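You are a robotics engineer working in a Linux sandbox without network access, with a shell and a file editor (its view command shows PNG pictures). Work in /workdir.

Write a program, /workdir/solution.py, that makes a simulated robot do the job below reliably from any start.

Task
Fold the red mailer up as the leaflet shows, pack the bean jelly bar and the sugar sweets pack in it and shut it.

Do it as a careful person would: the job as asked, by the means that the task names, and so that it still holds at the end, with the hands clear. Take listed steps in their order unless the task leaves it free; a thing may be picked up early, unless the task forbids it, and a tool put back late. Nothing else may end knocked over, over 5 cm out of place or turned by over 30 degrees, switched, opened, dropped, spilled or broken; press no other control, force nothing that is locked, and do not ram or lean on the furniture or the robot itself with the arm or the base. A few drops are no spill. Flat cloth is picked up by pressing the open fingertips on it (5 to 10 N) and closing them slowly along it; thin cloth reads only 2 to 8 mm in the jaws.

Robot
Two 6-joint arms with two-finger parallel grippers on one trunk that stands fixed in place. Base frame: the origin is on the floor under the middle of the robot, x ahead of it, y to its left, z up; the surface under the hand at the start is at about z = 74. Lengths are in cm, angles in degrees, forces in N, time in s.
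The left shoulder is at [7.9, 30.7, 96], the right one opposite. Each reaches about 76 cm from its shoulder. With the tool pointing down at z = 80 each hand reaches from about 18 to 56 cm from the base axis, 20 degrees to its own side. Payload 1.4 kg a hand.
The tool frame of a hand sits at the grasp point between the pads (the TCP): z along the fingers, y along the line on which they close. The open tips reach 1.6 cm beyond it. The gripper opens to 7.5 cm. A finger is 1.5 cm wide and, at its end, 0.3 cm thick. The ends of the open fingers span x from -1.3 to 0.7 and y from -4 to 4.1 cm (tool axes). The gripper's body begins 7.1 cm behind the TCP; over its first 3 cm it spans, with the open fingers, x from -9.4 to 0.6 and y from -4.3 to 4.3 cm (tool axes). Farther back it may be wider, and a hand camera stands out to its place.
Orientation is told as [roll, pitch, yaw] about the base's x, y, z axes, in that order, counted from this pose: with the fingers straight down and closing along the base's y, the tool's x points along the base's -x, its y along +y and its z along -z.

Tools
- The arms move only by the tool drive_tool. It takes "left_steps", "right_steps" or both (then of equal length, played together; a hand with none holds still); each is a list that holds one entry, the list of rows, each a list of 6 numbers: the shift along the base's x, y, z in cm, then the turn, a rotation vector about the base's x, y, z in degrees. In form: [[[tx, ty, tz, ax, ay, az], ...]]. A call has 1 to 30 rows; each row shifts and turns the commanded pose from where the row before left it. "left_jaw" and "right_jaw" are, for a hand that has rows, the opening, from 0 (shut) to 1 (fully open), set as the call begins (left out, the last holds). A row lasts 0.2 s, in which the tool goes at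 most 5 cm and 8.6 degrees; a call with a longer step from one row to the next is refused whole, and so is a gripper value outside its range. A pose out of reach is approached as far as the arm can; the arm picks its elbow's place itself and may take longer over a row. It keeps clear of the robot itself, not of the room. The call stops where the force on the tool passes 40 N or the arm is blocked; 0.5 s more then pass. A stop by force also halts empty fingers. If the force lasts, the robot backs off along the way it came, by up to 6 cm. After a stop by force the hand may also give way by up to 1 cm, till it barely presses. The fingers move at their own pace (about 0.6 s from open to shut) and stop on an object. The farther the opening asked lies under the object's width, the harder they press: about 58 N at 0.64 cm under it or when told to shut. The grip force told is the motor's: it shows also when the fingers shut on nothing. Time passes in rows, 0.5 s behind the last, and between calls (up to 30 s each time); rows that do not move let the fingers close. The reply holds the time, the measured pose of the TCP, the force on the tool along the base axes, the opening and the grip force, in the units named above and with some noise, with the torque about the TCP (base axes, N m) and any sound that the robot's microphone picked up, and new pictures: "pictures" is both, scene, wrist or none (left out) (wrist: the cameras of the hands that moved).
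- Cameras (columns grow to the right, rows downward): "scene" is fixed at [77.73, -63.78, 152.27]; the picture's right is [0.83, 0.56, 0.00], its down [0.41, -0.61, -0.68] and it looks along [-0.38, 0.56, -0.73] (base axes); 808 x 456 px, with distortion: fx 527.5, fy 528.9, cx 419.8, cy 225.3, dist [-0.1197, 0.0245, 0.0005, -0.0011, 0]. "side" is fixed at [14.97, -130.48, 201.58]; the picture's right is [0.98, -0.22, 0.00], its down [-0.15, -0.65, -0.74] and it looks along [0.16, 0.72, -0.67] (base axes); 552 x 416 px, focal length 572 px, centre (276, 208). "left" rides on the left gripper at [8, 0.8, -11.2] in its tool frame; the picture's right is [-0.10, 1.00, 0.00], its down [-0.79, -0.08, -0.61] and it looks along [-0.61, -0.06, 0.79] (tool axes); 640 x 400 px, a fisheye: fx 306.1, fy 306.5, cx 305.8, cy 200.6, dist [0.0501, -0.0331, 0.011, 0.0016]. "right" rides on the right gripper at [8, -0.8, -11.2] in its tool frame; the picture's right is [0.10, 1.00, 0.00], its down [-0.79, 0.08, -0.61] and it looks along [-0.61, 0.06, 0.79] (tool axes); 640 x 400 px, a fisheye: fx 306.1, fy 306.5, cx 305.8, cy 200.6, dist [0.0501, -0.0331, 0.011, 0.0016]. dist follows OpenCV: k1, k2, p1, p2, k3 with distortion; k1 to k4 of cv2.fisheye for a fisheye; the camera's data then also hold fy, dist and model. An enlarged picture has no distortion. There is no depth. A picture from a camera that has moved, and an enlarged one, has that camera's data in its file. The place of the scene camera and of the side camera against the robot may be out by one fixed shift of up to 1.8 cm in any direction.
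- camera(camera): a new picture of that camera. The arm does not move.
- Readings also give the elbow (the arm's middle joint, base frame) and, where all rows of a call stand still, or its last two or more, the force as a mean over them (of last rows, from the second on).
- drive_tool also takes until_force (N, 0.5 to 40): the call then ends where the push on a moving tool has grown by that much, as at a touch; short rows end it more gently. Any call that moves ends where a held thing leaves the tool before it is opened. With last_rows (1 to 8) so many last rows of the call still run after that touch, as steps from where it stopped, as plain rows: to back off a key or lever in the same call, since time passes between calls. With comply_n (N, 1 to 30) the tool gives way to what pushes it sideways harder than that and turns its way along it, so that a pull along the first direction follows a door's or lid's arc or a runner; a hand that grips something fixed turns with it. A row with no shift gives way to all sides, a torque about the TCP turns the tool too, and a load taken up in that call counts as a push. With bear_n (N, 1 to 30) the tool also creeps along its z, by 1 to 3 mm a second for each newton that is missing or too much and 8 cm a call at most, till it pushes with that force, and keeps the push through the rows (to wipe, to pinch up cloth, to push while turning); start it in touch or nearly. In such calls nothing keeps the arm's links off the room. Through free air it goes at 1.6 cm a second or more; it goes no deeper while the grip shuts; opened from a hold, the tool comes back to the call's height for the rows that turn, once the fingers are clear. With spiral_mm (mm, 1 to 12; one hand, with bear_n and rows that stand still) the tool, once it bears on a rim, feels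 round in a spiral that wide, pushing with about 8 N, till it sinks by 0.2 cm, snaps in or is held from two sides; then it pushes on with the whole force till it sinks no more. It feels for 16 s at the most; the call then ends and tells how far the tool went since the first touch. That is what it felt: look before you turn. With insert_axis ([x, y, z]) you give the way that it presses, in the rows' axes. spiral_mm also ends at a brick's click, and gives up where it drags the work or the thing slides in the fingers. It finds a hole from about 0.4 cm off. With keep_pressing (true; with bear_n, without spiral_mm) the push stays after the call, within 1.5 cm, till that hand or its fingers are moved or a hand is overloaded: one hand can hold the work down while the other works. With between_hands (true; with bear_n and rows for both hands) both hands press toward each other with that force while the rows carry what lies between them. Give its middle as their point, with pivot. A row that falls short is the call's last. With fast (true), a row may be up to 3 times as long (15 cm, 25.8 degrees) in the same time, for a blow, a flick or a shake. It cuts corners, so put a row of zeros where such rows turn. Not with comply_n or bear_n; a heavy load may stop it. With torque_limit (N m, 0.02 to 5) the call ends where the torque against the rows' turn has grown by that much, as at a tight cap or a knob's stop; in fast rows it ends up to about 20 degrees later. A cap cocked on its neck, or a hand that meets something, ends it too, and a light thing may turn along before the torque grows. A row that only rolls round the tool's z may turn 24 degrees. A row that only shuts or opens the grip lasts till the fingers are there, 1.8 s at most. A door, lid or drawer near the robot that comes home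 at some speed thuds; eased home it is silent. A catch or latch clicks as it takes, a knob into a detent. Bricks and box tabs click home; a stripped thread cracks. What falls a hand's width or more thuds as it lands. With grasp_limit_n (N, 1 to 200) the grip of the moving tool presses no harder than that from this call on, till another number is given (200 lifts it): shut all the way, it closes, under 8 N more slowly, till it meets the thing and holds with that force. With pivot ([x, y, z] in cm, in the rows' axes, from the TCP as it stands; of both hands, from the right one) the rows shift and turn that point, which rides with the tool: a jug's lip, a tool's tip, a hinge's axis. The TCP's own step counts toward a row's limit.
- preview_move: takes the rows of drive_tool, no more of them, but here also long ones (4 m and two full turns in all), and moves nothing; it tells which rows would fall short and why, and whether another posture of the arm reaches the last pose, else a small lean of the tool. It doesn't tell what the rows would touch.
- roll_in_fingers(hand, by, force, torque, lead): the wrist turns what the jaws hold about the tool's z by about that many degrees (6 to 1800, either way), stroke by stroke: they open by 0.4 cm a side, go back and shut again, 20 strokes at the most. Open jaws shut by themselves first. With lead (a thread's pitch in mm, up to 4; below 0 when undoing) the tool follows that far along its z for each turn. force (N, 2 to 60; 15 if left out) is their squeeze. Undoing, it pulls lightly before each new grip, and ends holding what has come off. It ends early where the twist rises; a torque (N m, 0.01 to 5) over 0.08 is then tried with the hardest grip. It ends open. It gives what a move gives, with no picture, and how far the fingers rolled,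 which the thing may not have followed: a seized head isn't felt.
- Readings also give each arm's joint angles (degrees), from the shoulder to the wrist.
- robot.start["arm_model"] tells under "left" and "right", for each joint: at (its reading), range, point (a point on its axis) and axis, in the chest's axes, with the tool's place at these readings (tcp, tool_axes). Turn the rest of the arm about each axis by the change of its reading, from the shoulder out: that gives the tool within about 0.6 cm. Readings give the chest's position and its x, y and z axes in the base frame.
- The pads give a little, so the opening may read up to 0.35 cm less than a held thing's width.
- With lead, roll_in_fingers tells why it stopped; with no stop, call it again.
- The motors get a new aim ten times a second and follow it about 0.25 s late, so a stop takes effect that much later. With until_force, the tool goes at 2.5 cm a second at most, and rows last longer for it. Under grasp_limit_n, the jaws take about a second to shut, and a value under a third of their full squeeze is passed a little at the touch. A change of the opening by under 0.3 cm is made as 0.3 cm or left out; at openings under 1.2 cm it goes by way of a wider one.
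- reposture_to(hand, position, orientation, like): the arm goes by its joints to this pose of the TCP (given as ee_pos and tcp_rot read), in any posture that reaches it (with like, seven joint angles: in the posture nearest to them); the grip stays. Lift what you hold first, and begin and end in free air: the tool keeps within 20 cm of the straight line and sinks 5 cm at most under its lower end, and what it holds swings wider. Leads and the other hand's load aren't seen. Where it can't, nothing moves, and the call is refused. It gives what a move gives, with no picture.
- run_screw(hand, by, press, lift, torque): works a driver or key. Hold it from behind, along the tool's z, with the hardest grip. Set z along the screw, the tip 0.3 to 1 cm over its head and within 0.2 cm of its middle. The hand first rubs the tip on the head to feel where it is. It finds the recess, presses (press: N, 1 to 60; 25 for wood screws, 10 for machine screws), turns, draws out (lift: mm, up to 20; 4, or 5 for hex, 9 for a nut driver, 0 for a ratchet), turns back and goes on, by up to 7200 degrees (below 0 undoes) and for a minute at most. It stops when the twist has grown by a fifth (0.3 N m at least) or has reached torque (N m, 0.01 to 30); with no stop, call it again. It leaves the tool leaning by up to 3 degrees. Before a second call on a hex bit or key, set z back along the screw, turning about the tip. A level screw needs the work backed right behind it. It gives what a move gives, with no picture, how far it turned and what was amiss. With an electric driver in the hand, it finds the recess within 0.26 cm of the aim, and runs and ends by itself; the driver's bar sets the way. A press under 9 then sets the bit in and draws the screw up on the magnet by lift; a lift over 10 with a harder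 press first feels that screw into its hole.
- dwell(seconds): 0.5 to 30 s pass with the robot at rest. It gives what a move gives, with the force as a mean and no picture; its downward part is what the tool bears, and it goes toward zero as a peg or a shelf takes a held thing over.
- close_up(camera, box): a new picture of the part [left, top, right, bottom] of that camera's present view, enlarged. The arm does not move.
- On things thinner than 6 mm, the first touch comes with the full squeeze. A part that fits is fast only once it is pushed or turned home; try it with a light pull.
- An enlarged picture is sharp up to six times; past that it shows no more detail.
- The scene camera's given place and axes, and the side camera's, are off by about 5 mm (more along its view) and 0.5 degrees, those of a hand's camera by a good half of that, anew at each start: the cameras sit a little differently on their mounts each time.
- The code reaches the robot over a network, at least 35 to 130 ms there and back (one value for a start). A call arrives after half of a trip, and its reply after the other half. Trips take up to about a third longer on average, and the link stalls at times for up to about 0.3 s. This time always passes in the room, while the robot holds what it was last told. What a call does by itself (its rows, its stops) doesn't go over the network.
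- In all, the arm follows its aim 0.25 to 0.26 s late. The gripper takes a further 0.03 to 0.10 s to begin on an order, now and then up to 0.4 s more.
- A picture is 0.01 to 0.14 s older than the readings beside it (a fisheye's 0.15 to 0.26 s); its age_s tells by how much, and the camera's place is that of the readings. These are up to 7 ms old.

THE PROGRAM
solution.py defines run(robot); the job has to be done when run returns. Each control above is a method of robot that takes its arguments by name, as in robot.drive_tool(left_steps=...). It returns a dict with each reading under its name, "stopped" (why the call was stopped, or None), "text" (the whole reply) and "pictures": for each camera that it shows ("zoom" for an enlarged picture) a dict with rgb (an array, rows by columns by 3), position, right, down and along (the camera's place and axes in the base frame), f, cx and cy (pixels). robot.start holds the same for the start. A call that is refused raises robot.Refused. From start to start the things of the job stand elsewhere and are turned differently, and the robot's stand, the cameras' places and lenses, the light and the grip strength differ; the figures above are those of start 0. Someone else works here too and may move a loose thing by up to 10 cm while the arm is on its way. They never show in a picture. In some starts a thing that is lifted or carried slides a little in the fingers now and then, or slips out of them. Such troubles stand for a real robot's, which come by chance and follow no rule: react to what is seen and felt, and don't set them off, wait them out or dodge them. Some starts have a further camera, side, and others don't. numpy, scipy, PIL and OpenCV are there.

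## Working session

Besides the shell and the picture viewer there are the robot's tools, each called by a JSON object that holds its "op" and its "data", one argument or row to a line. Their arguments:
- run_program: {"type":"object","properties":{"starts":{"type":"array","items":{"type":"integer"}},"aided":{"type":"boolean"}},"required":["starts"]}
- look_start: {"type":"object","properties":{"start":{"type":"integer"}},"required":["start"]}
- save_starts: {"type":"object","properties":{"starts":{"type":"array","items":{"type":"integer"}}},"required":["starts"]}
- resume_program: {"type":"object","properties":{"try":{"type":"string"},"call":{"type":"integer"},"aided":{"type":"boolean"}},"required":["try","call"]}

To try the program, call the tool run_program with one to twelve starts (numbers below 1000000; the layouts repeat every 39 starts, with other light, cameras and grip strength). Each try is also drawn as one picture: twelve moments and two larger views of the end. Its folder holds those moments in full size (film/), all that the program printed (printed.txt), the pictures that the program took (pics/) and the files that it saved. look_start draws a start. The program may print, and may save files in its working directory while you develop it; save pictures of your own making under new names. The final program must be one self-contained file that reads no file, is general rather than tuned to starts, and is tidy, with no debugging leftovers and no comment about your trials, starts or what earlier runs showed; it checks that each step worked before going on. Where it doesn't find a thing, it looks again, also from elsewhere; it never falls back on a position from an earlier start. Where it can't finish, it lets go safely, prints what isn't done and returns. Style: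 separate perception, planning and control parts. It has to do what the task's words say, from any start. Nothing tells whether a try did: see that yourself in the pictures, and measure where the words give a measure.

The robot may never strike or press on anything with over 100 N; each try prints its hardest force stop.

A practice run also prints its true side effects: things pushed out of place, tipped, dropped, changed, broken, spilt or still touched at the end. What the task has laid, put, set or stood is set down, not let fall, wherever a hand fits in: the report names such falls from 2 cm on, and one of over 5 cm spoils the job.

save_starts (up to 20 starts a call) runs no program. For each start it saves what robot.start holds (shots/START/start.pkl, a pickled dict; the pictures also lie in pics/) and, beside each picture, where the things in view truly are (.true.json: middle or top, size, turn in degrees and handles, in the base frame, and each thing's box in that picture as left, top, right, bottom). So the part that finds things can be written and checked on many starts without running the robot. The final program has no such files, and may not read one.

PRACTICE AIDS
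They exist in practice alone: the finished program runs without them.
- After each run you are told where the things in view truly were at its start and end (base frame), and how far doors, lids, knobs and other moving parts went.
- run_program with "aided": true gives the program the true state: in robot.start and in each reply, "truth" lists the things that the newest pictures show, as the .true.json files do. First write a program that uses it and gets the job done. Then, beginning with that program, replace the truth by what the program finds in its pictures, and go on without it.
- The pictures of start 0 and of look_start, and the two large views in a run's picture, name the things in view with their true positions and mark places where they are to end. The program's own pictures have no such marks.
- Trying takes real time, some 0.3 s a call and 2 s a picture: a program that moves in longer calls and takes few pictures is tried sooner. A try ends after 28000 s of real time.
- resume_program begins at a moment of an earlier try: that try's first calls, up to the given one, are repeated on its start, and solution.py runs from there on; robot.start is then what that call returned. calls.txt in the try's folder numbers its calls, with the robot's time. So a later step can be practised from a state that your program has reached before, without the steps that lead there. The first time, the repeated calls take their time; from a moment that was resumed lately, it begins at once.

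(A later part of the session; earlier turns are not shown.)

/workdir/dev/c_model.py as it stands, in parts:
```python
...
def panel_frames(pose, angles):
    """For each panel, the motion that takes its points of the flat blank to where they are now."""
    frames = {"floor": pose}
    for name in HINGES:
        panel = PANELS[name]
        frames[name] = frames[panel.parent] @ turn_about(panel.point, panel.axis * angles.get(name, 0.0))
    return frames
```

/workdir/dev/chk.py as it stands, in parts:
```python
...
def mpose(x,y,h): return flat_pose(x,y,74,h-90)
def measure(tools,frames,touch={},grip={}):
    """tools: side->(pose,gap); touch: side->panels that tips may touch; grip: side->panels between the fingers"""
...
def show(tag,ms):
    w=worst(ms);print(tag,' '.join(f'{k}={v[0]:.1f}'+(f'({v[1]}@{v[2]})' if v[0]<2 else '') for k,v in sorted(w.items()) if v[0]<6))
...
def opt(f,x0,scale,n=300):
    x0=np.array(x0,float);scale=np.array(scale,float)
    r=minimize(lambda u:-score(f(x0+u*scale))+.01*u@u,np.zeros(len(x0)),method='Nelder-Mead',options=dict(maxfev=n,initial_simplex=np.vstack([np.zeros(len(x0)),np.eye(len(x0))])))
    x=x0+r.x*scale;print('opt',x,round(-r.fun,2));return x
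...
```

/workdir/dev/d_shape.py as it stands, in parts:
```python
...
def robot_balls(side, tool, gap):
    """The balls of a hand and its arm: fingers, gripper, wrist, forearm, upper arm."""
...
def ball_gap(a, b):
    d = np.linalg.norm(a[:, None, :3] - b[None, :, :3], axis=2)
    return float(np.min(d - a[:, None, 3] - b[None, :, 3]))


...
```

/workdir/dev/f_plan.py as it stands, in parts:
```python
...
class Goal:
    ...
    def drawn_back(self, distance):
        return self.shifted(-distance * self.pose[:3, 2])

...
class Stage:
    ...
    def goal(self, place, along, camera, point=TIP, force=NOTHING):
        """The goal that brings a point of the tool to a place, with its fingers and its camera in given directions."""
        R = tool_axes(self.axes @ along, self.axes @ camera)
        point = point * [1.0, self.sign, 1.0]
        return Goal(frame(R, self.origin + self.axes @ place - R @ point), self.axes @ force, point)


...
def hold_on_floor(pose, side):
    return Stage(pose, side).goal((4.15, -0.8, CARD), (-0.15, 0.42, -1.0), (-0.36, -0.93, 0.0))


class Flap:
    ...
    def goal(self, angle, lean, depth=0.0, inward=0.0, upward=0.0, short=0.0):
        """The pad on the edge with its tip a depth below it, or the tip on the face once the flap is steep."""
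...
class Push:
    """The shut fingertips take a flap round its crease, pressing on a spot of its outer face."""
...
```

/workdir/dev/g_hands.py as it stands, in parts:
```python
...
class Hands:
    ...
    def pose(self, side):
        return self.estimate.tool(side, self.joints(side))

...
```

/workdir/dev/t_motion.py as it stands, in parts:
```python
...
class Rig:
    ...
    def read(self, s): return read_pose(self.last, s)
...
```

```bash
cd /workdir; cat > tmp/p5.py <<'E'
exec(open('/workdir/dev/chk.py').read())
M=mpose(39,0,0)
HB=robot_balls('left',hold_on_floor(M,'left').pose,0)
def route(p,backs,spot=(14.9,9.8)):
    ms=[]
    for b in backs:
        k=p[9]*(b-65)/57
        P=Push('back_earR',spot,1,[(-15,p[0],p[1]+k,p[2]),(70,p[3],p[4]+k,p[5]),(156,p[6],p[7]+k,p[8])])
        for a in (-15,20,50,80,120,156):
            base=dict(front=84,back=b,lid=7,front_earR=84,front_earL=84,back_earL=84);F=panel_frames(M,{**base,'back_earR':a});G=P.goal(M,'right',base,a)
            ms.append(measure({'right':(G.pose,0)},F,{},{'right':['back_earR']}));ms[-1]['hands']=(ball_gap(robot_balls('right',G.pose,0),HB)/2,'')
            ms[-1]['face']=((G.pose[:3,2]@F['back_earR'][:3,2]+.45)*8,'')
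            if a==-15: ms.append(measure({'right':(G.drawn_back(4).pose,0)},panel_frames(M,{**base,'back_earR':0})))
    return ms
p=[-.9,-.07,-33,-1,.1,-62,-1,.65,-80,0]
for b in (47,55,65,75): show(str(b),route(p,[b]))
x=opt(lambda x:route(x,(52,62,76)),p,[.3,.3,30]*3+[.5],250)
for b in (47,55,65,75): show(str(b),route(x,[b]))
E
python3 tmp/p5.py
```

```text
47 face=-1.4(@0) hands=4.5 rcard=2.1 rslack=2.1 rtable=0.8(@0)
55 face=-0.7(@0) hands=4.6 rcard=2.2 rslack=2.3 rtable=1.9(@0)
65 face=0.2(@0) hands=4.7 rcard=2.0 rslack=2.6 rtable=2.8
75 face=1.1(@0) hands=4.7 rcard=1.7(front_earR:26@6) rslack=3.0 rtable=2.8
opt [ -1.86  -0.19  47.78  -0.87   0.08 -57.65  -1.2    0.75 -71.85   0.07] -0.25
47 face=-0.1(@0) hands=5.1 rcard=2.5 rslack=0.6(@1) rtable=1.2(@0)
55 face=0.3(@0) hands=5.1 rcard=2.3 rslack=0.9(@1) rtable=1.9(@0)
65 face=0.9(@0) hands=5.1 rcard=2.0 rslack=1.3(@1) rtable=2.7
75 face=1.5(@0) hands=5.0 rcard=1.7(wingR:34@6) rslack=1.8(@1) rtable=2.6
```

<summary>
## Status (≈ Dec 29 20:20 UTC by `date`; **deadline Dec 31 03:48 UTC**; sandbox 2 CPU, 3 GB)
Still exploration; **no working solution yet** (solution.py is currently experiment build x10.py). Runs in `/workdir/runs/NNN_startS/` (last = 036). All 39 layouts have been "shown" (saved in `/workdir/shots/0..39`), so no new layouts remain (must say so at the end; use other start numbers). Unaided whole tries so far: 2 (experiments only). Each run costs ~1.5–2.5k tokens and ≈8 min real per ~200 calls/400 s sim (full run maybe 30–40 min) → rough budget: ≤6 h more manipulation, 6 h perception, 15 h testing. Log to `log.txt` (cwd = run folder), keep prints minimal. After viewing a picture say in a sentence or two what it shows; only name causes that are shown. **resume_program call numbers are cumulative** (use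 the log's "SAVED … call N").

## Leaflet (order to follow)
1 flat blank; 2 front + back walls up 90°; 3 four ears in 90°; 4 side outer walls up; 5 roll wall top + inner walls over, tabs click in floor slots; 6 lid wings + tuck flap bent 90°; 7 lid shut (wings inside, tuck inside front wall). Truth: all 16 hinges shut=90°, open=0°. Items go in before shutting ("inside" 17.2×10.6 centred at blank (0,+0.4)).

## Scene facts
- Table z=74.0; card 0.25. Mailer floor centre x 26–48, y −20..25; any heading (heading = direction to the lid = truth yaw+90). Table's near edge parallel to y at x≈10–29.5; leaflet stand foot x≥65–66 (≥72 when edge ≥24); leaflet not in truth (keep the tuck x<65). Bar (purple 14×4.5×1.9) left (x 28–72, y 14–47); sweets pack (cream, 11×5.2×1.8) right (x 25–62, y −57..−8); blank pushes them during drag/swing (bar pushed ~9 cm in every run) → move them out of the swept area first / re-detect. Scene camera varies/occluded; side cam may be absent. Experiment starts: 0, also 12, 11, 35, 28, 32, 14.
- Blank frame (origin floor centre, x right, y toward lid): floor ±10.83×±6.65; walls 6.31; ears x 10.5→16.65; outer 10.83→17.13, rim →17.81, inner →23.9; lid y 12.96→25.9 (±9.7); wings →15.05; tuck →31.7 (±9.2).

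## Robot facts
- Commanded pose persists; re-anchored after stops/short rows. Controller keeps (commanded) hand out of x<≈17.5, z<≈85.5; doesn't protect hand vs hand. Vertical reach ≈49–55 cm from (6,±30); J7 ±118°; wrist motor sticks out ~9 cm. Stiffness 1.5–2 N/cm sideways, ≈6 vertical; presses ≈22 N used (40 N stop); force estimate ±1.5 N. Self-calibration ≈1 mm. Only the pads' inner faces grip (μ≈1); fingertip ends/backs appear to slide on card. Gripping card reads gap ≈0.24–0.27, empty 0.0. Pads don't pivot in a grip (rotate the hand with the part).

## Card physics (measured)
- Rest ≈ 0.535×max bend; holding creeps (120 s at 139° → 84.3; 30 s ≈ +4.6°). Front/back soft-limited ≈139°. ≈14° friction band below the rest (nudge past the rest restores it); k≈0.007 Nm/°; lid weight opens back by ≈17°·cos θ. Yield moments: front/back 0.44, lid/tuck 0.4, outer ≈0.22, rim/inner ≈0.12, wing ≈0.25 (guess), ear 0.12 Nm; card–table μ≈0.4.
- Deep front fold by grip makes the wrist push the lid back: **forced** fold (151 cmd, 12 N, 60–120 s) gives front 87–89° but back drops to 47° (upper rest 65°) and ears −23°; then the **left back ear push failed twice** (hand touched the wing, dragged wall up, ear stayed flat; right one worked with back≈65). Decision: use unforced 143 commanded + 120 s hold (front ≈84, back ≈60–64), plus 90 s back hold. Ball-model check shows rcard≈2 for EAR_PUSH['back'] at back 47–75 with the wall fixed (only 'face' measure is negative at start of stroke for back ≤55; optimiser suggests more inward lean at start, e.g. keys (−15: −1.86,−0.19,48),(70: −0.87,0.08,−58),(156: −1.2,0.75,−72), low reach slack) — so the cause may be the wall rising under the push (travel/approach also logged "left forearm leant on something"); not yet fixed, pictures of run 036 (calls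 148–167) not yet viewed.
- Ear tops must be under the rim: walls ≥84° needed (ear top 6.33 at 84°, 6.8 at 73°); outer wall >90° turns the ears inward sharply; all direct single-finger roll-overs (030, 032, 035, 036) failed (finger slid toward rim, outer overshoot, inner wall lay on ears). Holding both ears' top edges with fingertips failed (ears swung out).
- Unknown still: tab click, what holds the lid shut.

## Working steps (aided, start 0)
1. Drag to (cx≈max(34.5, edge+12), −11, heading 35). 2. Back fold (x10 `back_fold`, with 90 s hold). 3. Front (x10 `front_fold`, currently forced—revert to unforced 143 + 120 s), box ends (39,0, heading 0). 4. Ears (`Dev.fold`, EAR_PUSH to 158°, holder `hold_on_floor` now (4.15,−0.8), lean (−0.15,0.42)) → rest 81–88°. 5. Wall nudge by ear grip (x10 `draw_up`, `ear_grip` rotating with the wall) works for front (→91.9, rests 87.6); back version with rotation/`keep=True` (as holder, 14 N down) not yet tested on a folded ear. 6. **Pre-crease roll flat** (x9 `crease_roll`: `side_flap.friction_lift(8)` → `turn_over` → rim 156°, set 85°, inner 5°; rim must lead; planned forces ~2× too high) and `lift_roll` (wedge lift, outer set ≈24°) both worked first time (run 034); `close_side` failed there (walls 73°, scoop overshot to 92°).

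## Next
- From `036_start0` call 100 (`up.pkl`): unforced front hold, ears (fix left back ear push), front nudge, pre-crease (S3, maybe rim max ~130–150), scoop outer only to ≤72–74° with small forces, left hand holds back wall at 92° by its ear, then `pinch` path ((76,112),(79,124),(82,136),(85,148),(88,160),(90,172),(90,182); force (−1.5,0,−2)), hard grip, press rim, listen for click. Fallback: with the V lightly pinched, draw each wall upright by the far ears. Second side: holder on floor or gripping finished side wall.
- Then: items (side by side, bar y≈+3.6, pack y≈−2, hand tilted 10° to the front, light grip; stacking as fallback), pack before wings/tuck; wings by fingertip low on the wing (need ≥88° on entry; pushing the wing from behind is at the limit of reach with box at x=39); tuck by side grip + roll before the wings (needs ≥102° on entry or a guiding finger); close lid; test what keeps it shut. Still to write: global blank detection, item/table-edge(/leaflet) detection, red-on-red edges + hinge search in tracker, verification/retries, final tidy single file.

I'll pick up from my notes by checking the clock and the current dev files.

```bash
cd /workdir; ls dev tmp | head -100; wc -l dev/*.py; ls runs | tail -5
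```

```text
dev:
a_base.py
b_kin.py
c_model.py
cam.py
chk.py
d_shape.py
e1.py
e10.py
e2.py
e3.py
e4.py
e5.py
e6.py
e7.py
e8.py
e9.py
e_track.py
f_plan.py
g_hands.py
lib.py
mk.sh
mont.py
t_dev.py
t_flat.py
t_motion.py
x1.py
x10.py
x2.py
x2b.py
x3.py
x4.py
x5.py
x6.py
x7.py
x8.py
x9.py

tmp:
a.png
c1.py
c2.py
cal.py
cal2.py
creased.pkl
dry.py
ears.pkl
flat.pkl
fr.py
front.pkl
geo.py
grip.py
held.pkl
kin.py
log.txt
m0.png
m1.png
meta.pkl
nudged.pkl
obs.pkl
outline.py
p1.py
p2.py
p3.py
p4.py
p5.py
q.py
rect.png
rect.py
rolledR.pkl
side.pkl
sideR.pkl
squeezedR.pkl
stiff.py
stiff2.py
stiff3.py
swung.pkl
t1.py
t2.py
t3.py
t4.py
t5.py
tab.py
top.py
up.pkl
upright.pkl
walls.pkl
   151 dev/a_base.py
    81 dev/b_kin.py
    67 dev/c_model.py
    22 dev/cam.py
    36 dev/chk.py
   100 dev/d_shape.py
    19 dev/e1.py
    31 dev/e10.py
    22 dev/e2.py
    32 dev/e3.py
    28 dev/e4.py
    26 dev/e5.py
    14 dev/e6.py
    30 dev/e7.py
    32 dev/e8.py
    28 dev/e9.py
   232 dev/e_track.py
   280 dev/f_plan.py
   142 dev/g_hands.py
    22 dev/lib.py
    12 dev/mont.py
   146 dev/t_dev.py
    59 dev/t_flat.py
   110 dev/t_motion.py
    64 dev/x1.py
    95 dev/x10.py
    36 dev/x2.py
    36 dev/x2b.py
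    14 dev/x3.py
    20 dev/x4.py
    47 dev/x5.py
    20 dev/x6.py
    32 dev/x7.py
    20 dev/x8.py
    48 dev/x9.py
  2154 total
032_start0
033_start0
034_start0
035_start0
036_start0
```

```bash
cd /workdir; cat dev/a_base.py dev/b_kin.py dev/c_model.py
```

```text
import numpy as np
import cv2
from scipy.spatial.transform import Rotation

# ----------------------------------------------------------------------------
# Geometry helpers
# ----------------------------------------------------------------------------
EX, EY, EZ = np.eye(3)
TOOL_DOWN = np.diag([-1.0, 1.0, -1.0])
SIDES = ("left", "right")


def vec(*values):
    return np.array(values, float)


def unit(v):
    v = np.asarray(v, float)
    return v / max(np.linalg.norm(v), 1e-12)


def cosd(a):
    return np.cos(np.radians(a))


def sind(a):
    return np.sin(np.radians(a))


def wrap(a):
    return (a + 180.0) % 360.0 - 180.0


def heading(v):
    return float(np.degrees(np.arctan2(v[1], v[0])))


def rotvec(v):
    """Rotation matrix of a rotation vector in degrees."""
    return cv2.Rodrigues(np.radians(np.asarray(v, float)))[0]


def turn_of(R):
    """Rotation vector in degrees of a rotation matrix."""
    return Rotation.from_matrix(R).as_rotvec(degrees=True)


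def frame(R=None, p=None):
    T = np.eye(4)
    if R is not None:
        T[:3, :3] = R
    if p is not None:
        T[:3, 3] = p
    return T


def inverse(T):
    return frame(T[:3, :3].T, -T[:3, :3].T @ T[:3, 3])


def apply(T, points):
    return np.asarray(points, float) @ T[:3, :3].T + T[:3, 3]


def turn_about(point, turn):
    """Rigid motion that turns about an axis through a point."""
    R = rotvec(turn)
    return frame(R, point - R @ point)


def flat_pose(x, y, z, yaw):
    return frame(rotvec(EZ * yaw), (x, y, z))


def tool_axes(along, across):
    """Tool orientation with the fingers along one direction and x as near as can be to another."""
    z = unit(along)
    x = unit(across - z * np.dot(across, z))
    return np.column_stack([x, np.cross(z, x), z])


def blend(A, B, s):
    """The pose a share s of the way from A to B."""
    R = rotvec(turn_of(B[:3, :3] @ A[:3, :3].T) * s) @ A[:3, :3]
    return frame(R, A[:3, 3] + (B[:3, 3] - A[:3, 3]) * s)


def read_pose(reply, side):
    R = Rotation.from_euler("xyz", reply[side + "_tcp_rot"], degrees=True).as_matrix()
    return frame(R @ TOOL_DOWN, reply[side + "_ee_pos"])


# ----------------------------------------------------------------------------
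# Cameras
# ----------------------------------------------------------------------------
class Picture:
    """A picture with its lens and its pose (columns: right, down, along)."""

    def __init__(self, data):
        self.rgb = np.ascontiguousarray(data["rgb"])
        self.height, self.width = self.rgb.shape[:2]
        R = np.column_stack([data["right"], data["down"], data["along"]])
        u, _, vt = np.linalg.svd(R)
        self.pose = frame(u @ vt, data["position"])
        self.focal = vec(data["f"], data.get("fy", data["f"]))
        self.centre = vec(data["cx"], data["cy"])
        self.model = data.get("model")
        self.dist = np.asarray(data.get("dist", np.zeros(5)), float)

    def pixels(self, local):
        """Pixels of points given in the camera's own axes."""
        x, y, z = local[..., 0], local[..., 1], local[..., 2]
        k = self.dist
        if self.model == "fisheye":
            r = np.hypot(x, y) + 1e-9
            t = np.minimum(np.arctan2(r, z), 1.6)
            t2 = t * t
            s = t * (1 + t2 * (k[0] + t2 * (k[1] + t2 * (k[2] + t2 * k[3])))) / r
            a, b = x * s, y * s
        else:
            z = np.maximum(z, 1e-3)
            a, b = x / z, y / z
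            r2 = np.minimum(a * a + b * b, 1.5)
            s = 1 + r2 * (k[0] + r2 * (k[1] + r2 * k[4]))
            a, b = (a * s + 2 * k[2] * a * b + k[3] * (r2 + 2 * a * a),
                    b * s + k[2] * (r2 + 2 * b * b) + 2 * k[3] * a * b)
        return np.stack([a, b], -1) * self.focal + self.centre

    def project(self, points, pose=None):
        return self.pixels(apply(inverse(self.pose if pose is None else pose), points))

    def rays(self, pixels):
        """Unit rays of pixels, in the camera's own axes."""
        q = (np.asarray(pixels, float).reshape(-1, 2) - self.centre) / self.focal
        k = self.dist
        if self.model == "fisheye":
            r = np.linalg.norm(q, axis=1) + 1e-9
            t = r.copy()
            for _ in range(8):
                t2 = t * t
                t = r / (1 + t2 * (k[0] + t2 * (k[1] + t2 * (k[2] + t2 * k[3]))))
            return np.column_stack([q * (np.sin(t) / r)[:, None], np.cos(t)])
        flat = cv2.undistortPoints(q.reshape(-1, 1, 2), np.eye(3), k).reshape(-1, 2)
        d = np.column_stack([flat, np.ones(len(flat))])
        return d / np.linalg.norm(d, axis=1)[:, None]

    def on_level(self, pixels, z):
        """Where the rays of pixels meet the level plane at height z."""
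        d = self.rays(pixels) @ self.pose[:3, :3].T
        eye = self.pose[:3, 3]
        return eye + d * ((z - eye[2]) / np.minimum(d[:, 2], -1e-3))[:, None]


# ----------------------------------------------------------------------------
# The arms: kinematics and shape
# ----------------------------------------------------------------------------
MIRROR = {"left": 1.0, "right": -1.0}
ARM_ROOT = {"left": vec(6.0, 30.0, 96.0), "right": vec(6.0, -30.0, 96.0)}
SHOULDER_OUT, UPPER_ARM, FOREARM, FOREARM_BEND = 2.0, 26.4, 25.22, 13.76
WRIST_LINK, HAND_LENGTH, HAND_CRANK = 7.4, 16.63, 4.4
JOINT_RANGE = np.array([[-148, 173], [-88, 118], [2, 175], [-88, 88], [2, 178], [-118, 118]], float)


def read_joints(reply, side):
    return np.delete(np.array(reply[side + "_joint angles"], float), 2)


def forward(side, q):
    """Tool pose and the points shoulder, elbow, end of forearm and wrist for six joint angles."""
    s = MIRROR[side]
    out = vec(cosd(q[0]), -s * sind(q[0]), 0.0)
    across = np.cross(EZ, out)

    def leaning(angle):
        return sind(angle) * out + cosd(angle) * EZ

    shoulder = ARM_ROOT[side] + SHOULDER_OUT * out
    elbow = shoulder + UPPER_ARM * leaning(q[1])
    knuckle = elbow + FOREARM * leaning(q[1] + q[2] - FOREARM_BEND)
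    pitch = q[1] + q[2] + q[3]
    wrist = knuckle + WRIST_LINK * leaning(pitch)
    z = cosd(q[4] - 90) * leaning(pitch) + s * sind(q[4] - 90) * across
    x = rotvec(-s * q[5] * z) @ leaning(pitch + 90)
    tool = frame(np.column_stack([x, np.cross(z, x), z]), wrist + HAND_LENGTH * z + HAND_CRANK * x)
    return tool, np.array([shoulder, elbow, knuckle, wrist])


def backward(side, tool):
    """Joint angles for a tool pose, and how many degrees they stay inside their ranges (below 0: out of reach)."""
    s = MIRROR[side]
    x, z = tool[:3, 0], tool[:3, 2]
    w = tool[:3, 3] - HAND_LENGTH * z - HAND_CRANK * x - ARM_ROOT[side]
    azimuth = np.arctan2(w[1], w[0])
    out = vec(np.cos(azimuth), np.sin(azimuth), 0.0)
    across = vec(-out[1], out[0], 0.0)
    pitch = np.arctan2(z @ out, z[2]) % (2 * np.pi)
    swing = np.degrees(np.arcsin(np.clip(s * (z @ across), -1, 1)))
    r = np.hypot(w[0], w[1]) - SHOULDER_OUT - WRIST_LINK * np.sin(pitch)
    h = w[2] - WRIST_LINK * np.cos(pitch)
    span = np.hypot(r, h)
    c = (span ** 2 - UPPER_ARM ** 2 - FOREARM ** 2) / (2 * UPPER_ARM * FOREARM)
    bend = np.arccos(np.clip(c, -1, 1))
    lean = np.arctan2(r, h) - np.arctan2(FOREARM * np.sin(bend), UPPER_ARM + FOREARM * np.cos(bend))
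    back = np.cos(pitch) * out - np.sin(pitch) * EZ
    roll = np.degrees(np.arctan2(-s * (x @ np.cross(z, back)), x @ back))
    q2, q3 = np.degrees(lean), np.degrees(bend) + FOREARM_BEND
    q = vec(-s * np.degrees(azimuth), q2, q3, np.degrees(pitch) - q2 - q3, 90 + swing, roll)
    slack = min(np.min(q - JOINT_RANGE[:, 0]), np.min(JOINT_RANGE[:, 1] - q),
                5.0 * (UPPER_ARM + FOREARM - 0.3 - span))
    return q, float(slack)


def jacobian(side, q):
    """Shift (cm) and turn (radians) of the tool for each radian of each joint."""
    tool = forward(side, q)[0]
    columns = []
    for step in np.eye(6) * 0.01:
        moved = forward(side, q + step)[0]
        spin = moved[:3, :3] @ tool[:3, :3].T
        columns.append(np.r_[moved[:3, 3] - tool[:3, 3], spin[2, 1], spin[0, 2], spin[1, 0]])
    return np.array(columns).T / np.radians(0.01)


JOINT_STIFFNESS = vec(80.0, 80.0, 80.0, 10.0, 10.0, 10.0)
TIP = vec(0.0, 0.0, 1.6)


def joint_lead(side, q, force, point=TIP, moment=(0.0, 0.0, 0.0)):
    """Degrees by which the aim of the soft joints must lead for a point of the tool to give a force and a moment."""
    arm = forward(side, q)[0][:3, :3] @ point
    torque = jacobian(side, q).T @ np.r_[force, np.cross(arm, force) + moment] / 100.0
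    return np.degrees(torque / JOINT_STIFFNESS)


# ----------------------------------------------------------------------------
# The mailer. Its frame: origin under the middle of the floor panel, x to its
# right, y to its back (the lid), z up. Outlines are those of the flat blank.
# ----------------------------------------------------------------------------
CARD = 0.25
HALF_WIDTH, HALF_DEPTH, WALL = 10.83, 6.65, 6.31
EAR_X, RIM_X, INNER_X, INNER_END = 10.5, 17.13, 17.81, 23.9
LID_Y, TUCK_Y, TUCK_END, WING_X = 12.96, 25.9, 31.7, 9.7


class Panel:
    def __init__(self, name, parent, point, axis, outline):
        self.name, self.parent = name, parent
        self.point = vec(point[0], point[1], CARD / 2)
        self.axis = vec(axis[0], axis[1], 0.0)
        outline = np.array(outline, float)
        following = np.roll(outline, -1, 0)
        if np.sum(outline[:, 0] * following[:, 1] - outline[:, 1] * following[:, 0]) < 0:
            outline = outline[::-1]
        self.outline = outline


def build_panels():
    def both(half):
        return half + [(-x, y) for x, y in half[::-1]]

    front = [(EAR_X, -HALF_DEPTH), (EAR_X, -LID_Y), (1.05, -LID_Y), (0.95, -12.4), (0.5, -11.98)]
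    tuck = [(9.2, TUCK_Y), (9.2, 29.8), (9.0, 30.55), (8.5, 31.15), (7.85, 31.55), (7.1, TUCK_END)]
    panels = [
        Panel("floor", None, (0, 0), (1, 0), both([(HALF_WIDTH, -HALF_DEPTH), (HALF_WIDTH, HALF_DEPTH)])),
        Panel("front", "floor", (0, -HALF_DEPTH), (-1, 0), both(front)),
        Panel("back", "floor", (0, HALF_DEPTH), (1, 0), both([(EAR_X, HALF_DEPTH), (EAR_X, LID_Y)])),
        Panel("lid", "back", (0, LID_Y), (1, 0), both([(WING_X, LID_Y), (WING_X, TUCK_Y)])),
        Panel("tuck", "lid", (0, TUCK_Y), (1, 0), both(tuck)),
    ]
    ear = [(EAR_X, 6.95), (16.3, 6.95), (16.65, 7.4), (16.65, 11.15), (14.2, 12.5), (EAR_X, 12.75)]
    wing = [(WING_X, 13.15), (11.3, 13.8), (12.45, 14.75), (13.45, 15.95), (14.6, 17.85), (15.05, 18.9),
            (15.05, 23.45), (WING_X, 25.35)]

    def strip(x0, y0, x1, y1):
        return [(x0, -y0), (x1, -y1), (x1, y1), (x0, y0)]

    for s, tag in ((1, "R"), (-1, "L")):
        for name, parent, hinge, outline in (
                ("front_ear", "front", EAR_X, [(x, -y) for x, y in ear]),
                ("back_ear", "back", EAR_X, ear),
                ("outer", "floor", HALF_WIDTH, strip(HALF_WIDTH, 6.75, RIM_X, 6.75)),
                ("rim", "outer" + tag, RIM_X, strip(RIM_X, 6.35, INNER_X, 6.33)),
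                ("inner", "rim" + tag, INNER_X, strip(INNER_X, 6.33, INNER_END, 6.05)),
                ("wing", "lid", WING_X, wing)):
            panels.append(Panel(name + tag, parent, (s * hinge, 0), (0, -s), [(s * x, y) for x, y in outline]))
    return {panel.name: panel for panel in panels}


PANELS = build_panels()
HINGES = [name for name in PANELS if name != "floor"]


def panel_frames(pose, angles):
    """For each panel, the motion that takes its points of the flat blank to where they are now."""
    frames = {"floor": pose}
    for name in HINGES:
        panel = PANELS[name]
        frames[name] = frames[panel.parent] @ turn_about(panel.point, panel.axis * angles.get(name, 0.0))
    return frames
```

```bash
cd /workdir; cat dev/d_shape.py dev/e_track.py
```

```text
# ----------------------------------------------------------------------------
# Shapes for keeping clear: the arms as balls (x, y, z, radius), the card as flat panels
# ----------------------------------------------------------------------------
FINGER_BALLS = np.array([
    [0.0, 0.15, 1.1, 0.55], [-0.1, 0.25, 0.0, 0.65], [-1.3, 0.25, -0.2, 0.6], [-0.1, 0.45, -1.5, 0.7],
    [-1.4, 0.45, -1.6, 0.7], [-2.7, 0.45, -1.7, 0.7], [-0.3, 0.7, -3.2, 0.9], [-2.2, 0.7, -3.3, 0.9],
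    [-4.0, 0.7, -3.4, 0.9], [-0.6, 1.1, -5.2, 1.2], [-3.0, 1.1, -5.2, 1.2], [-5.5, 1.1, -5.2, 1.2],
    [-8.2, 1.1, -6.2, 1.2]])
BODY_BALLS = np.array(
    [[x, y, -8.0, 1.5] for x in (-0.8, -3.2, -5.6, -8.0) for y in (-2.9, 0.0, 2.9)]
    + [[-4.4, 0.0, z, 3.1] for z in (-11.0, -14.0, -17.0, -19.0)]
    + [[x, 0.0, -12.0, 1.4] for x in (0.0, 2.0, 4.0, 6.0)] + [[8.6, 0.0, -12.0, 2.4]])
FINGERS = slice(0, 2 * len(FINGER_BALLS))
HAND = slice(0, 2 * len(FINGER_BALLS) + len(BODY_BALLS))
BEAM = vec(-12.0, -42.0, 83.0), vec(12.5, 42.0, 89.5)
FOOTING = vec(-12.0, -45.0, 60.0), vec(16.0, 45.0, 84.0)
MAST = np.array([[0.0, 0.0, z, 3.5] for z in range(90, 135, 3)])


def robot_balls(side, tool, gap):
    """The balls of a hand and its arm: fingers, gripper, wrist, forearm, upper arm."""
    fingers = np.vstack([(FINGER_BALLS + [0, gap / 2, 0, 0]) * [1, s, 1, 1] for s in (1, -1)])
    hand = np.vstack([fingers, BODY_BALLS])
    hand[:, :3] = apply(tool, hand[:, :3])
    shoulder, elbow, knuckle, wrist = forward(side, backward(side, tool)[0])[1]
    motor = unit(np.cross(np.cross(EZ, wrist - ARM_ROOT[side]), knuckle - wrist))
    arm = [[*(wrist + motor * d), 3.4] for d in (3.0, 6.0)] + [[*(knuckle + motor * 4.0), 4.0]]
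    for a, b, count, radius in ((wrist, knuckle, 2, 3.6), (knuckle, elbow, 7, 4.2), (elbow, shoulder, 6, 4.8)):
        arm += [[*(a + (b - a) * k / count), radius] for k in range(count)]
    return np.vstack([hand, arm])


def ball_gap(a, b):
    d = np.linalg.norm(a[:, None, :3] - b[None, :, :3], axis=2)
    return float(np.min(d - a[:, None, 3] - b[None, :, 3]))


def box_gap(balls, low, high):
    outside = np.maximum(np.maximum(low - balls[:, :3], balls[:, :3] - high), 0.0)
    return float(np.min(np.linalg.norm(outside, axis=1) - balls[:, 3]))


def trunk_gap(balls):
    """Room between a hand with its wrist and the robot's own beam and mast."""
    near = balls[:HAND.stop + 6]
    return min(box_gap(near, *BEAM), box_gap(near, *FOOTING), ball_gap(near, MAST))


def panel_borders(outline):
    """Half planes (nx, ny, offset) that bound a panel."""
    hull = cv2.convexHull(outline.astype(np.float32)).reshape(-1, 2).astype(float)
    along = np.roll(hull, -1, 0) - hull
    normals = np.column_stack([along[:, 1], -along[:, 0]]) / np.linalg.norm(along, axis=1)[:, None]
    normals *= np.sign(np.sum(normals * (hull - hull.mean(0)), axis=1))[:, None]
    return np.column_stack([normals, np.sum(normals * hull, axis=1)])


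BORDERS = {name: panel_borders(panel.outline) for name, panel in PANELS.items()}


def beyond_panel(name, flat):
    """How far points of the blank's plane lie outside a panel (below 0: inside)."""
    border = BORDERS[name]
    return np.max(flat[..., :2] @ border[:, :2].T - border[:, 2], axis=-1)


def card_gap(balls, frames, names):
    least = np.inf
    for name in names:
        local = apply(inverse(frames[name]), balls[:, :3])
        d = np.hypot(np.maximum(beyond_panel(name, local), 0.0), local[:, 2] - CARD / 2)
        least = min(least, float(np.min(d - balls[:, 3])) - CARD / 2)
    return least


def cast_on_card(eye, rays, frames):
    """For each ray the number of the first panel that it meets (-1: none) and the distance."""
    first, reach = np.full(len(rays), -1), np.full(len(rays), np.inf)
    for k, name in enumerate(PANELS):
        back = inverse(frames[name])
        origin, local = apply(back, eye), rays @ back[:3, :3].T
        t = (CARD / 2 - origin[2]) / np.where(np.abs(local[:, 2]) < 1e-6, 1e-6, local[:, 2])
        hit = (t > 0) & (t < reach) & (beyond_panel(name, origin + local * t[:, None]) < 0)
        first[hit], reach[hit] = k, t[hit]
    return first, reach


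def hidden_by_robot(eye, rays, reach, balls, margin):
    """Which rays pass through an arm, the mast or the beam before they have gone their reach."""
    balls = np.vstack([balls, MAST])
    towards = balls[:, :3] - eye
    t = rays @ towards.T
    miss = np.sum(towards ** 2, axis=1) - t ** 2
    hidden = np.any((miss < (balls[:, 3] + margin) ** 2) & (t > 0) & (t < reach[:, None] + balls[:, 3]), axis=1)
    steps = np.where(np.abs(rays) < 1e-9, 1e-9, rays)
    a, b = (BEAM[0] - margin - eye) / steps, (BEAM[1] + margin - eye) / steps
    enter, leave = np.minimum(a, b).max(1), np.maximum(a, b).min(1)
    return hidden | ((enter < leave) & (enter > 0) & (enter < reach))


# ----------------------------------------------------------------------------
# Perception: one estimate holds the errors of the arms and cameras and the
# state of the mailer, and is fitted to the card's edges in the pictures
# ----------------------------------------------------------------------------
ARM_DOUBT = np.r_[[4.0] * 6, [1.5] * 3, [0.6] * 2, [0.3] * 3, [0.25] * 3]
FIXED_DOUBT = np.r_[[0.5] * 3, [1.0] * 3]
TUNE_AT = {"left": slice(0, 17), "right": slice(17, 34), "scene": slice(34, 40), "side": slice(40, 46)}
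TUNES = 46
STATES = TUNES + 6 + len(HINGES)
HINGE_AT = {name: TUNES + 6 + k for k, name in enumerate(HINGES)}
SHAKE = np.r_[[0.2] * 3, [0.1] * 3]
NAMES = list(PANELS)


def lineage(name):
    return [] if name == "floor" else lineage(PANELS[name].parent) + [name]


def edge_marks(spacing=0.6):
    """Points along the cut edges and creases: panel number, place, outward normal."""
    marks = []
    for k, panel in enumerate(PANELS.values()):
        for a, b in zip(panel.outline, np.roll(panel.outline, -1, 0)):
            count = max(1, int(round(np.linalg.norm(b - a) / spacing)))
            t = unit(b - a)
            marks += [[k, *(a + (b - a) * (i + 0.5) / count), t[1], -t[0]] for i in range(count)]
    marks = np.array(marks)
    level = np.zeros((len(marks), 1))
    return marks[:, 0].astype(int), np.hstack([marks[:, 1:3], level + CARD / 2]), np.hstack([marks[:, 3:], level])


MARK_PANEL, MARK_POINT, MARK_NORMAL = edge_marks()
CARRIED_BY = np.array([[hinge in lineage(name) for hinge in HINGES] for name in NAMES])


def sample(image, pixels):
    """Values of an image at a two-dimensional array of pixels."""
    pixels = pixels.astype(np.float32)
    return cv2.remap(image, pixels[..., 0], pixels[..., 1], cv2.INTER_LINEAR, borderMode=cv2.BORDER_REPLICATE)


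class View(Picture):
    """A picture with the readings of its moment and the measures that edges are found in."""

    def __init__(self, camera, data, reply):
        super().__init__(data)
        self.camera = camera
        self.joints = {side: read_joints(reply, side) for side in SIDES}
        self.gaps = {side: reply[side + "_finger_gap"] for side in SIDES}
        if camera in SIDES:
            self.mount = inverse(read_pose(reply, camera)) @ self.pose
        smooth = cv2.GaussianBlur(self.rgb.astype(np.float32), (0, 0), 0.7)
        red, green = smooth[..., 0], smooth[..., 1]
        self.redness = (red - green) / (red + green + 12.0)
        self.shade = np.log(smooth + 8.0)


class Estimate:
    def __init__(self):
        self.tune = np.zeros(TUNES)
        self.pose = np.eye(4)
        self.angles = dict.fromkeys(HINGES, 0.0)
        self.cov = np.diag(np.r_[ARM_DOUBT, ARM_DOUBT, FIXED_DOUBT, FIXED_DOUBT, np.full(STATES - TUNES, 0.01)] ** 2)

    # -- the arms and cameras as they truly stand
    def footing(self, side, tune):
        t = tune[TUNE_AT[side]]
        return frame(None, t[6:9]) @ turn_about(vec(35.0, 0.0, 74.0), vec(t[9], t[10], 0.0))

    def tool(self, side, joints, tune=None):
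        tune = self.tune if tune is None else tune
        return self.footing(side, tune) @ forward(side, joints + tune[TUNE_AT[side]][:6])[0]

    def joints_for(self, side, tool):
        """The joint readings at which the tool truly has this pose, and their slack."""
        q, slack = backward(side, inverse(self.footing(side, self.tune)) @ tool)
        q = q - self.tune[TUNE_AT[side]][:6]
        return q, min(slack, backward(side, forward(side, q)[0])[1], q[2] - FOREARM_BEND - 10.0)

    def eye(self, view, tune=None):
        tune = self.tune if tune is None else tune
        t = tune[TUNE_AT[view.camera]][-6:]
        given = view.mount if view.camera in SIDES else view.pose
        pose = frame(rotvec(t[:3]) @ given[:3, :3], given[:3, 3] + t[3:])
        return self.tool(view.camera, view.joints[view.camera], tune) @ pose if view.camera in SIDES else pose

    def screening_balls(self, view):
        balls = []
        for side in SIDES:
            own = robot_balls(side, self.tool(side, view.joints[side]), view.gaps[side])
            balls.append(own[:HAND.stop - 5] if side == view.camera else own)
        return np.vstack(balls)

    # -- the mailer
    def frames(self, **changes):
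        return panel_frames(self.pose, {**self.angles, **changes})

    def loosen(self, shift=0.0, yaw=0.0, lift=0.0, **hinges):
        """Admit that the mailer may have moved by so much since it was last seen."""
        extra = np.zeros(STATES)
        extra[TUNES:TUNES + 6] = shift, shift, lift, 4.0 * lift, 4.0 * lift, yaw
        for name, doubt in hinges.items():
            extra[HINGE_AT[name]] = doubt
        self.cov = self.cov + np.diag(extra ** 2)

    def moved(self, step):
        """Pose and hinge angles after a step of the state."""
        pose = frame(rotvec(step[TUNES + 3:TUNES + 6]) @ self.pose[:3, :3], self.pose[:3, 3] + step[TUNES:TUNES + 3])
        return pose, {name: angle + step[HINGE_AT[name]] for name, angle in self.angles.items()}

    def eye_twists(self, view, tune):
        """Turn (radians) and shift of a camera for a unit of each of its errors."""
        eye = self.eye(view, tune)
        twists = np.zeros((6, TUNES))
        for k in range(TUNES)[TUNE_AT[view.camera]]:
            D = (self.eye(view, tune + 0.01 * np.eye(TUNES)[k]) @ inverse(eye) - np.eye(4)) / 0.01
            twists[:, k] = D[2, 1], D[0, 2], D[1, 0], *D[:3, 3]
        return twists

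    def fit(self, views, rounds=9):
        """Fit the state to the card's edges in some views; returns for each (edges expected, edges matched)."""
        size = STATES + 6 * len(views)
        prior = np.zeros((size, size))
        prior[:STATES, :STATES] = np.linalg.inv(self.cov)
        prior[STATES:, STATES:] = np.diag(np.tile(SHAKE, len(views)) ** -2.0)
        spread = np.linalg.inv(prior)
        twists = [self.eye_twists(view, self.tune) for view in views]
        screens = [self.screening_balls(view) for view in views]
        x = np.zeros(size)
        for turn in range(rounds):
            pose, angles = self.moved(x)
            frames = panel_frames(pose, angles)
            rows, offsets, widths, owners = [], [], [], []
            for k, view in enumerate(views):
                own = slice(STATES + 6 * k, STATES + 6 * k + 6)
                eye = self.eye(view, self.tune + x[:TUNES])
                eye = frame(rotvec(x[own][:3]) @ eye[:3, :3], eye[:3, 3] + x[own][3:])
                edges = Edges(view, eye, frames, screens[k])
                J = np.zeros((len(edges.points), size))
                J[:, :TUNES] = -edges.wrench @ twists[k]
                J[:, TUNES:STATES] = edges.mailer_slopes(frames)
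                J[:, own] = -edges.slopes_about(eye[:3, 3])
                doubt = np.sqrt(np.sum((J @ spread) * J, axis=1))
                width = np.clip(2.5 * doubt, 3.0, 60.0) * 0.62 ** turn + 2.5
                rows.append(J), widths.append(width), offsets.append(edges.search(width))
                owners.append(np.full(len(J), k))
            J, offset, width, owner = (np.concatenate(part) for part in (rows, offsets, widths, owners))
            found = np.isfinite(offset)
            offset = np.nan_to_num(offset)
            step = np.zeros(size)
            for _ in range(6):
                weight = found / (1 + ((offset - J @ step) / (0.3 * width)) ** 2) ** 2 / (0.4 * width) ** 2
                information = prior + J.T @ (J * weight[:, None])
                step = np.linalg.solve(information, J.T @ (weight * offset) - prior @ x)
            x += step
        matched = found & (np.abs(offset - J @ step) < 1.3)
        self.pose, self.angles = self.moved(x)
        self.tune = self.tune + x[:TUNES]
        self.cov = np.linalg.inv(information)[:STATES, :STATES]
        return [(int(np.sum(owner == k)), int(np.sum(matched & (owner == k)))) for k in range(len(views))]


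class Edges:
    """The card's edges that a camera should see, for one state of the mailer."""

    def __init__(self, view, eye, frames, screens):
        self.view = view
        stack = np.array([frames[name] for name in NAMES])[MARK_PANEL]
        middle = np.einsum("nij,nj->ni", stack[:, :3, :3], MARK_POINT) + stack[:, :3, 3]
        outward = np.einsum("nij,nj->ni", stack[:, :3, :3], MARK_NORMAL)
        face, origin = stack[:, :3, 2], eye[:3, 3]
        reach = np.linalg.norm(middle - origin, axis=1)
        rays = (middle - origin) / reach[:, None]
        across = np.cross(rays, np.cross(outward, face))
        across /= np.linalg.norm(across, axis=1)[:, None] + 1e-9
        across *= np.sign(np.sum(across * outward, axis=1))[:, None]
        points = middle + face * (CARD / 2 * np.sign(np.sum(across * face, axis=1)))[:, None]
        pixels = view.project(points, eye)
        keep = ((pixels > 5).all(1) & (pixels < [view.width - 6, view.height - 6]).all(1)
                & (rays @ eye[:3, 2] > 0.3))
        keep[keep] = ~hidden_by_robot(origin, rays[keep], reach[keep], screens, 0.3)
        index = np.flatnonzero(keep)
        probe = np.maximum(4.0 * reach[index] / view.focal[0], 0.45)[:, None] * across[index]
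        inner = middle[index] - 0.1 * outward[index] - origin
        outer = points[index] + probe - origin
        both = np.vstack([inner, outer])
        first, depth = cast_on_card(origin, both / np.linalg.norm(both, axis=1)[:, None], frames)
        seen = first[:len(index)] == MARK_PANEL[index]
        index = index[seen & (first[len(index):] < 0)]
        self.panel, self.points, self.pixels = MARK_PANEL[index], points[index], pixels[index]
        slope = np.stack([view.project(self.points + 0.01 * axis, eye) - self.pixels for axis in np.eye(3)], 2) / 0.01
        along = np.einsum("nij,nj->ni", slope, np.cross(outward, face)[index])
        normal = np.column_stack([along[:, 1], -along[:, 0]]) / (np.linalg.norm(along, axis=1)[:, None] + 1e-9)
        self.normal = normal * np.sign(np.einsum("ni,nij,nj->n", normal, slope, across[index]))[:, None]
        push = np.einsum("ni,nij->nj", self.normal, slope)
        self.wrench = np.hstack([np.cross(self.points, push), push])

    def slopes_about(self, centre):
        """Pixels that each edge moves for a degree about each axis through a point, and for a cm along it."""
        push = self.wrench[:, 3:]
        return np.hstack([np.radians(np.cross(self.points - centre, push)), push])

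    def mailer_slopes(self, frames):
        whole = self.slopes_about(frames["floor"][:3, 3])
        columns = [whole[:, 3:], whole[:, :3]]
        for k, name in enumerate(HINGES):
            axis, point = frames[name][:3, :3] @ PANELS[name].axis, apply(frames[name], PANELS[name].point)
            turn = np.radians(self.wrench @ np.r_[axis, np.cross(point, axis)])
            columns.append((turn * CARRIED_BY[self.panel, k])[:, None])
        return np.hstack(columns)

    def search(self, width):
        """How far along its normal each edge lies in the picture (nan: not found)."""
        if not len(width):
            return np.zeros(0)
        half = np.ceil(width.max()) + 3.0
        s = np.arange(-half, half + 0.1, 0.5)
        lines = self.pixels[:, None] + s[None, :, None] * self.normal[:, None]
        red, shade = sample(self.view.redness, lines), sample(self.view.shade, lines)
        inside, outside = red[:, :-12], red[:, 12:]
        brighter = shade[:, 12:, 1] - shade[:, :-12, 1]
        likely = (inside > 0.25) & (inside - outside > 0.17) & (brighter > 0.1)
        steep = shade[:, 7:-5, 1] - shade[:, 5:-7, 1] + red[:, 5:-7] - red[:, 7:-5]
        s = s[6:-6]
        score = steep * likely * np.exp(-0.5 * (s / width[:, None]) ** 2) * (np.abs(s) <= width[:, None])
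        best = np.clip(score.argmax(1), 1, len(s) - 2)
        rows = np.arange(len(best))
        a, b, c = (steep[rows, best + k] for k in (-1, 0, 1))
        fine = np.clip(0.25 * (a - c) / np.minimum(a - 2 * b + c, -1e-6), -0.25, 0.25)
        return np.where(score.max(1) > 0.03, s[best] + fine, np.nan)
```

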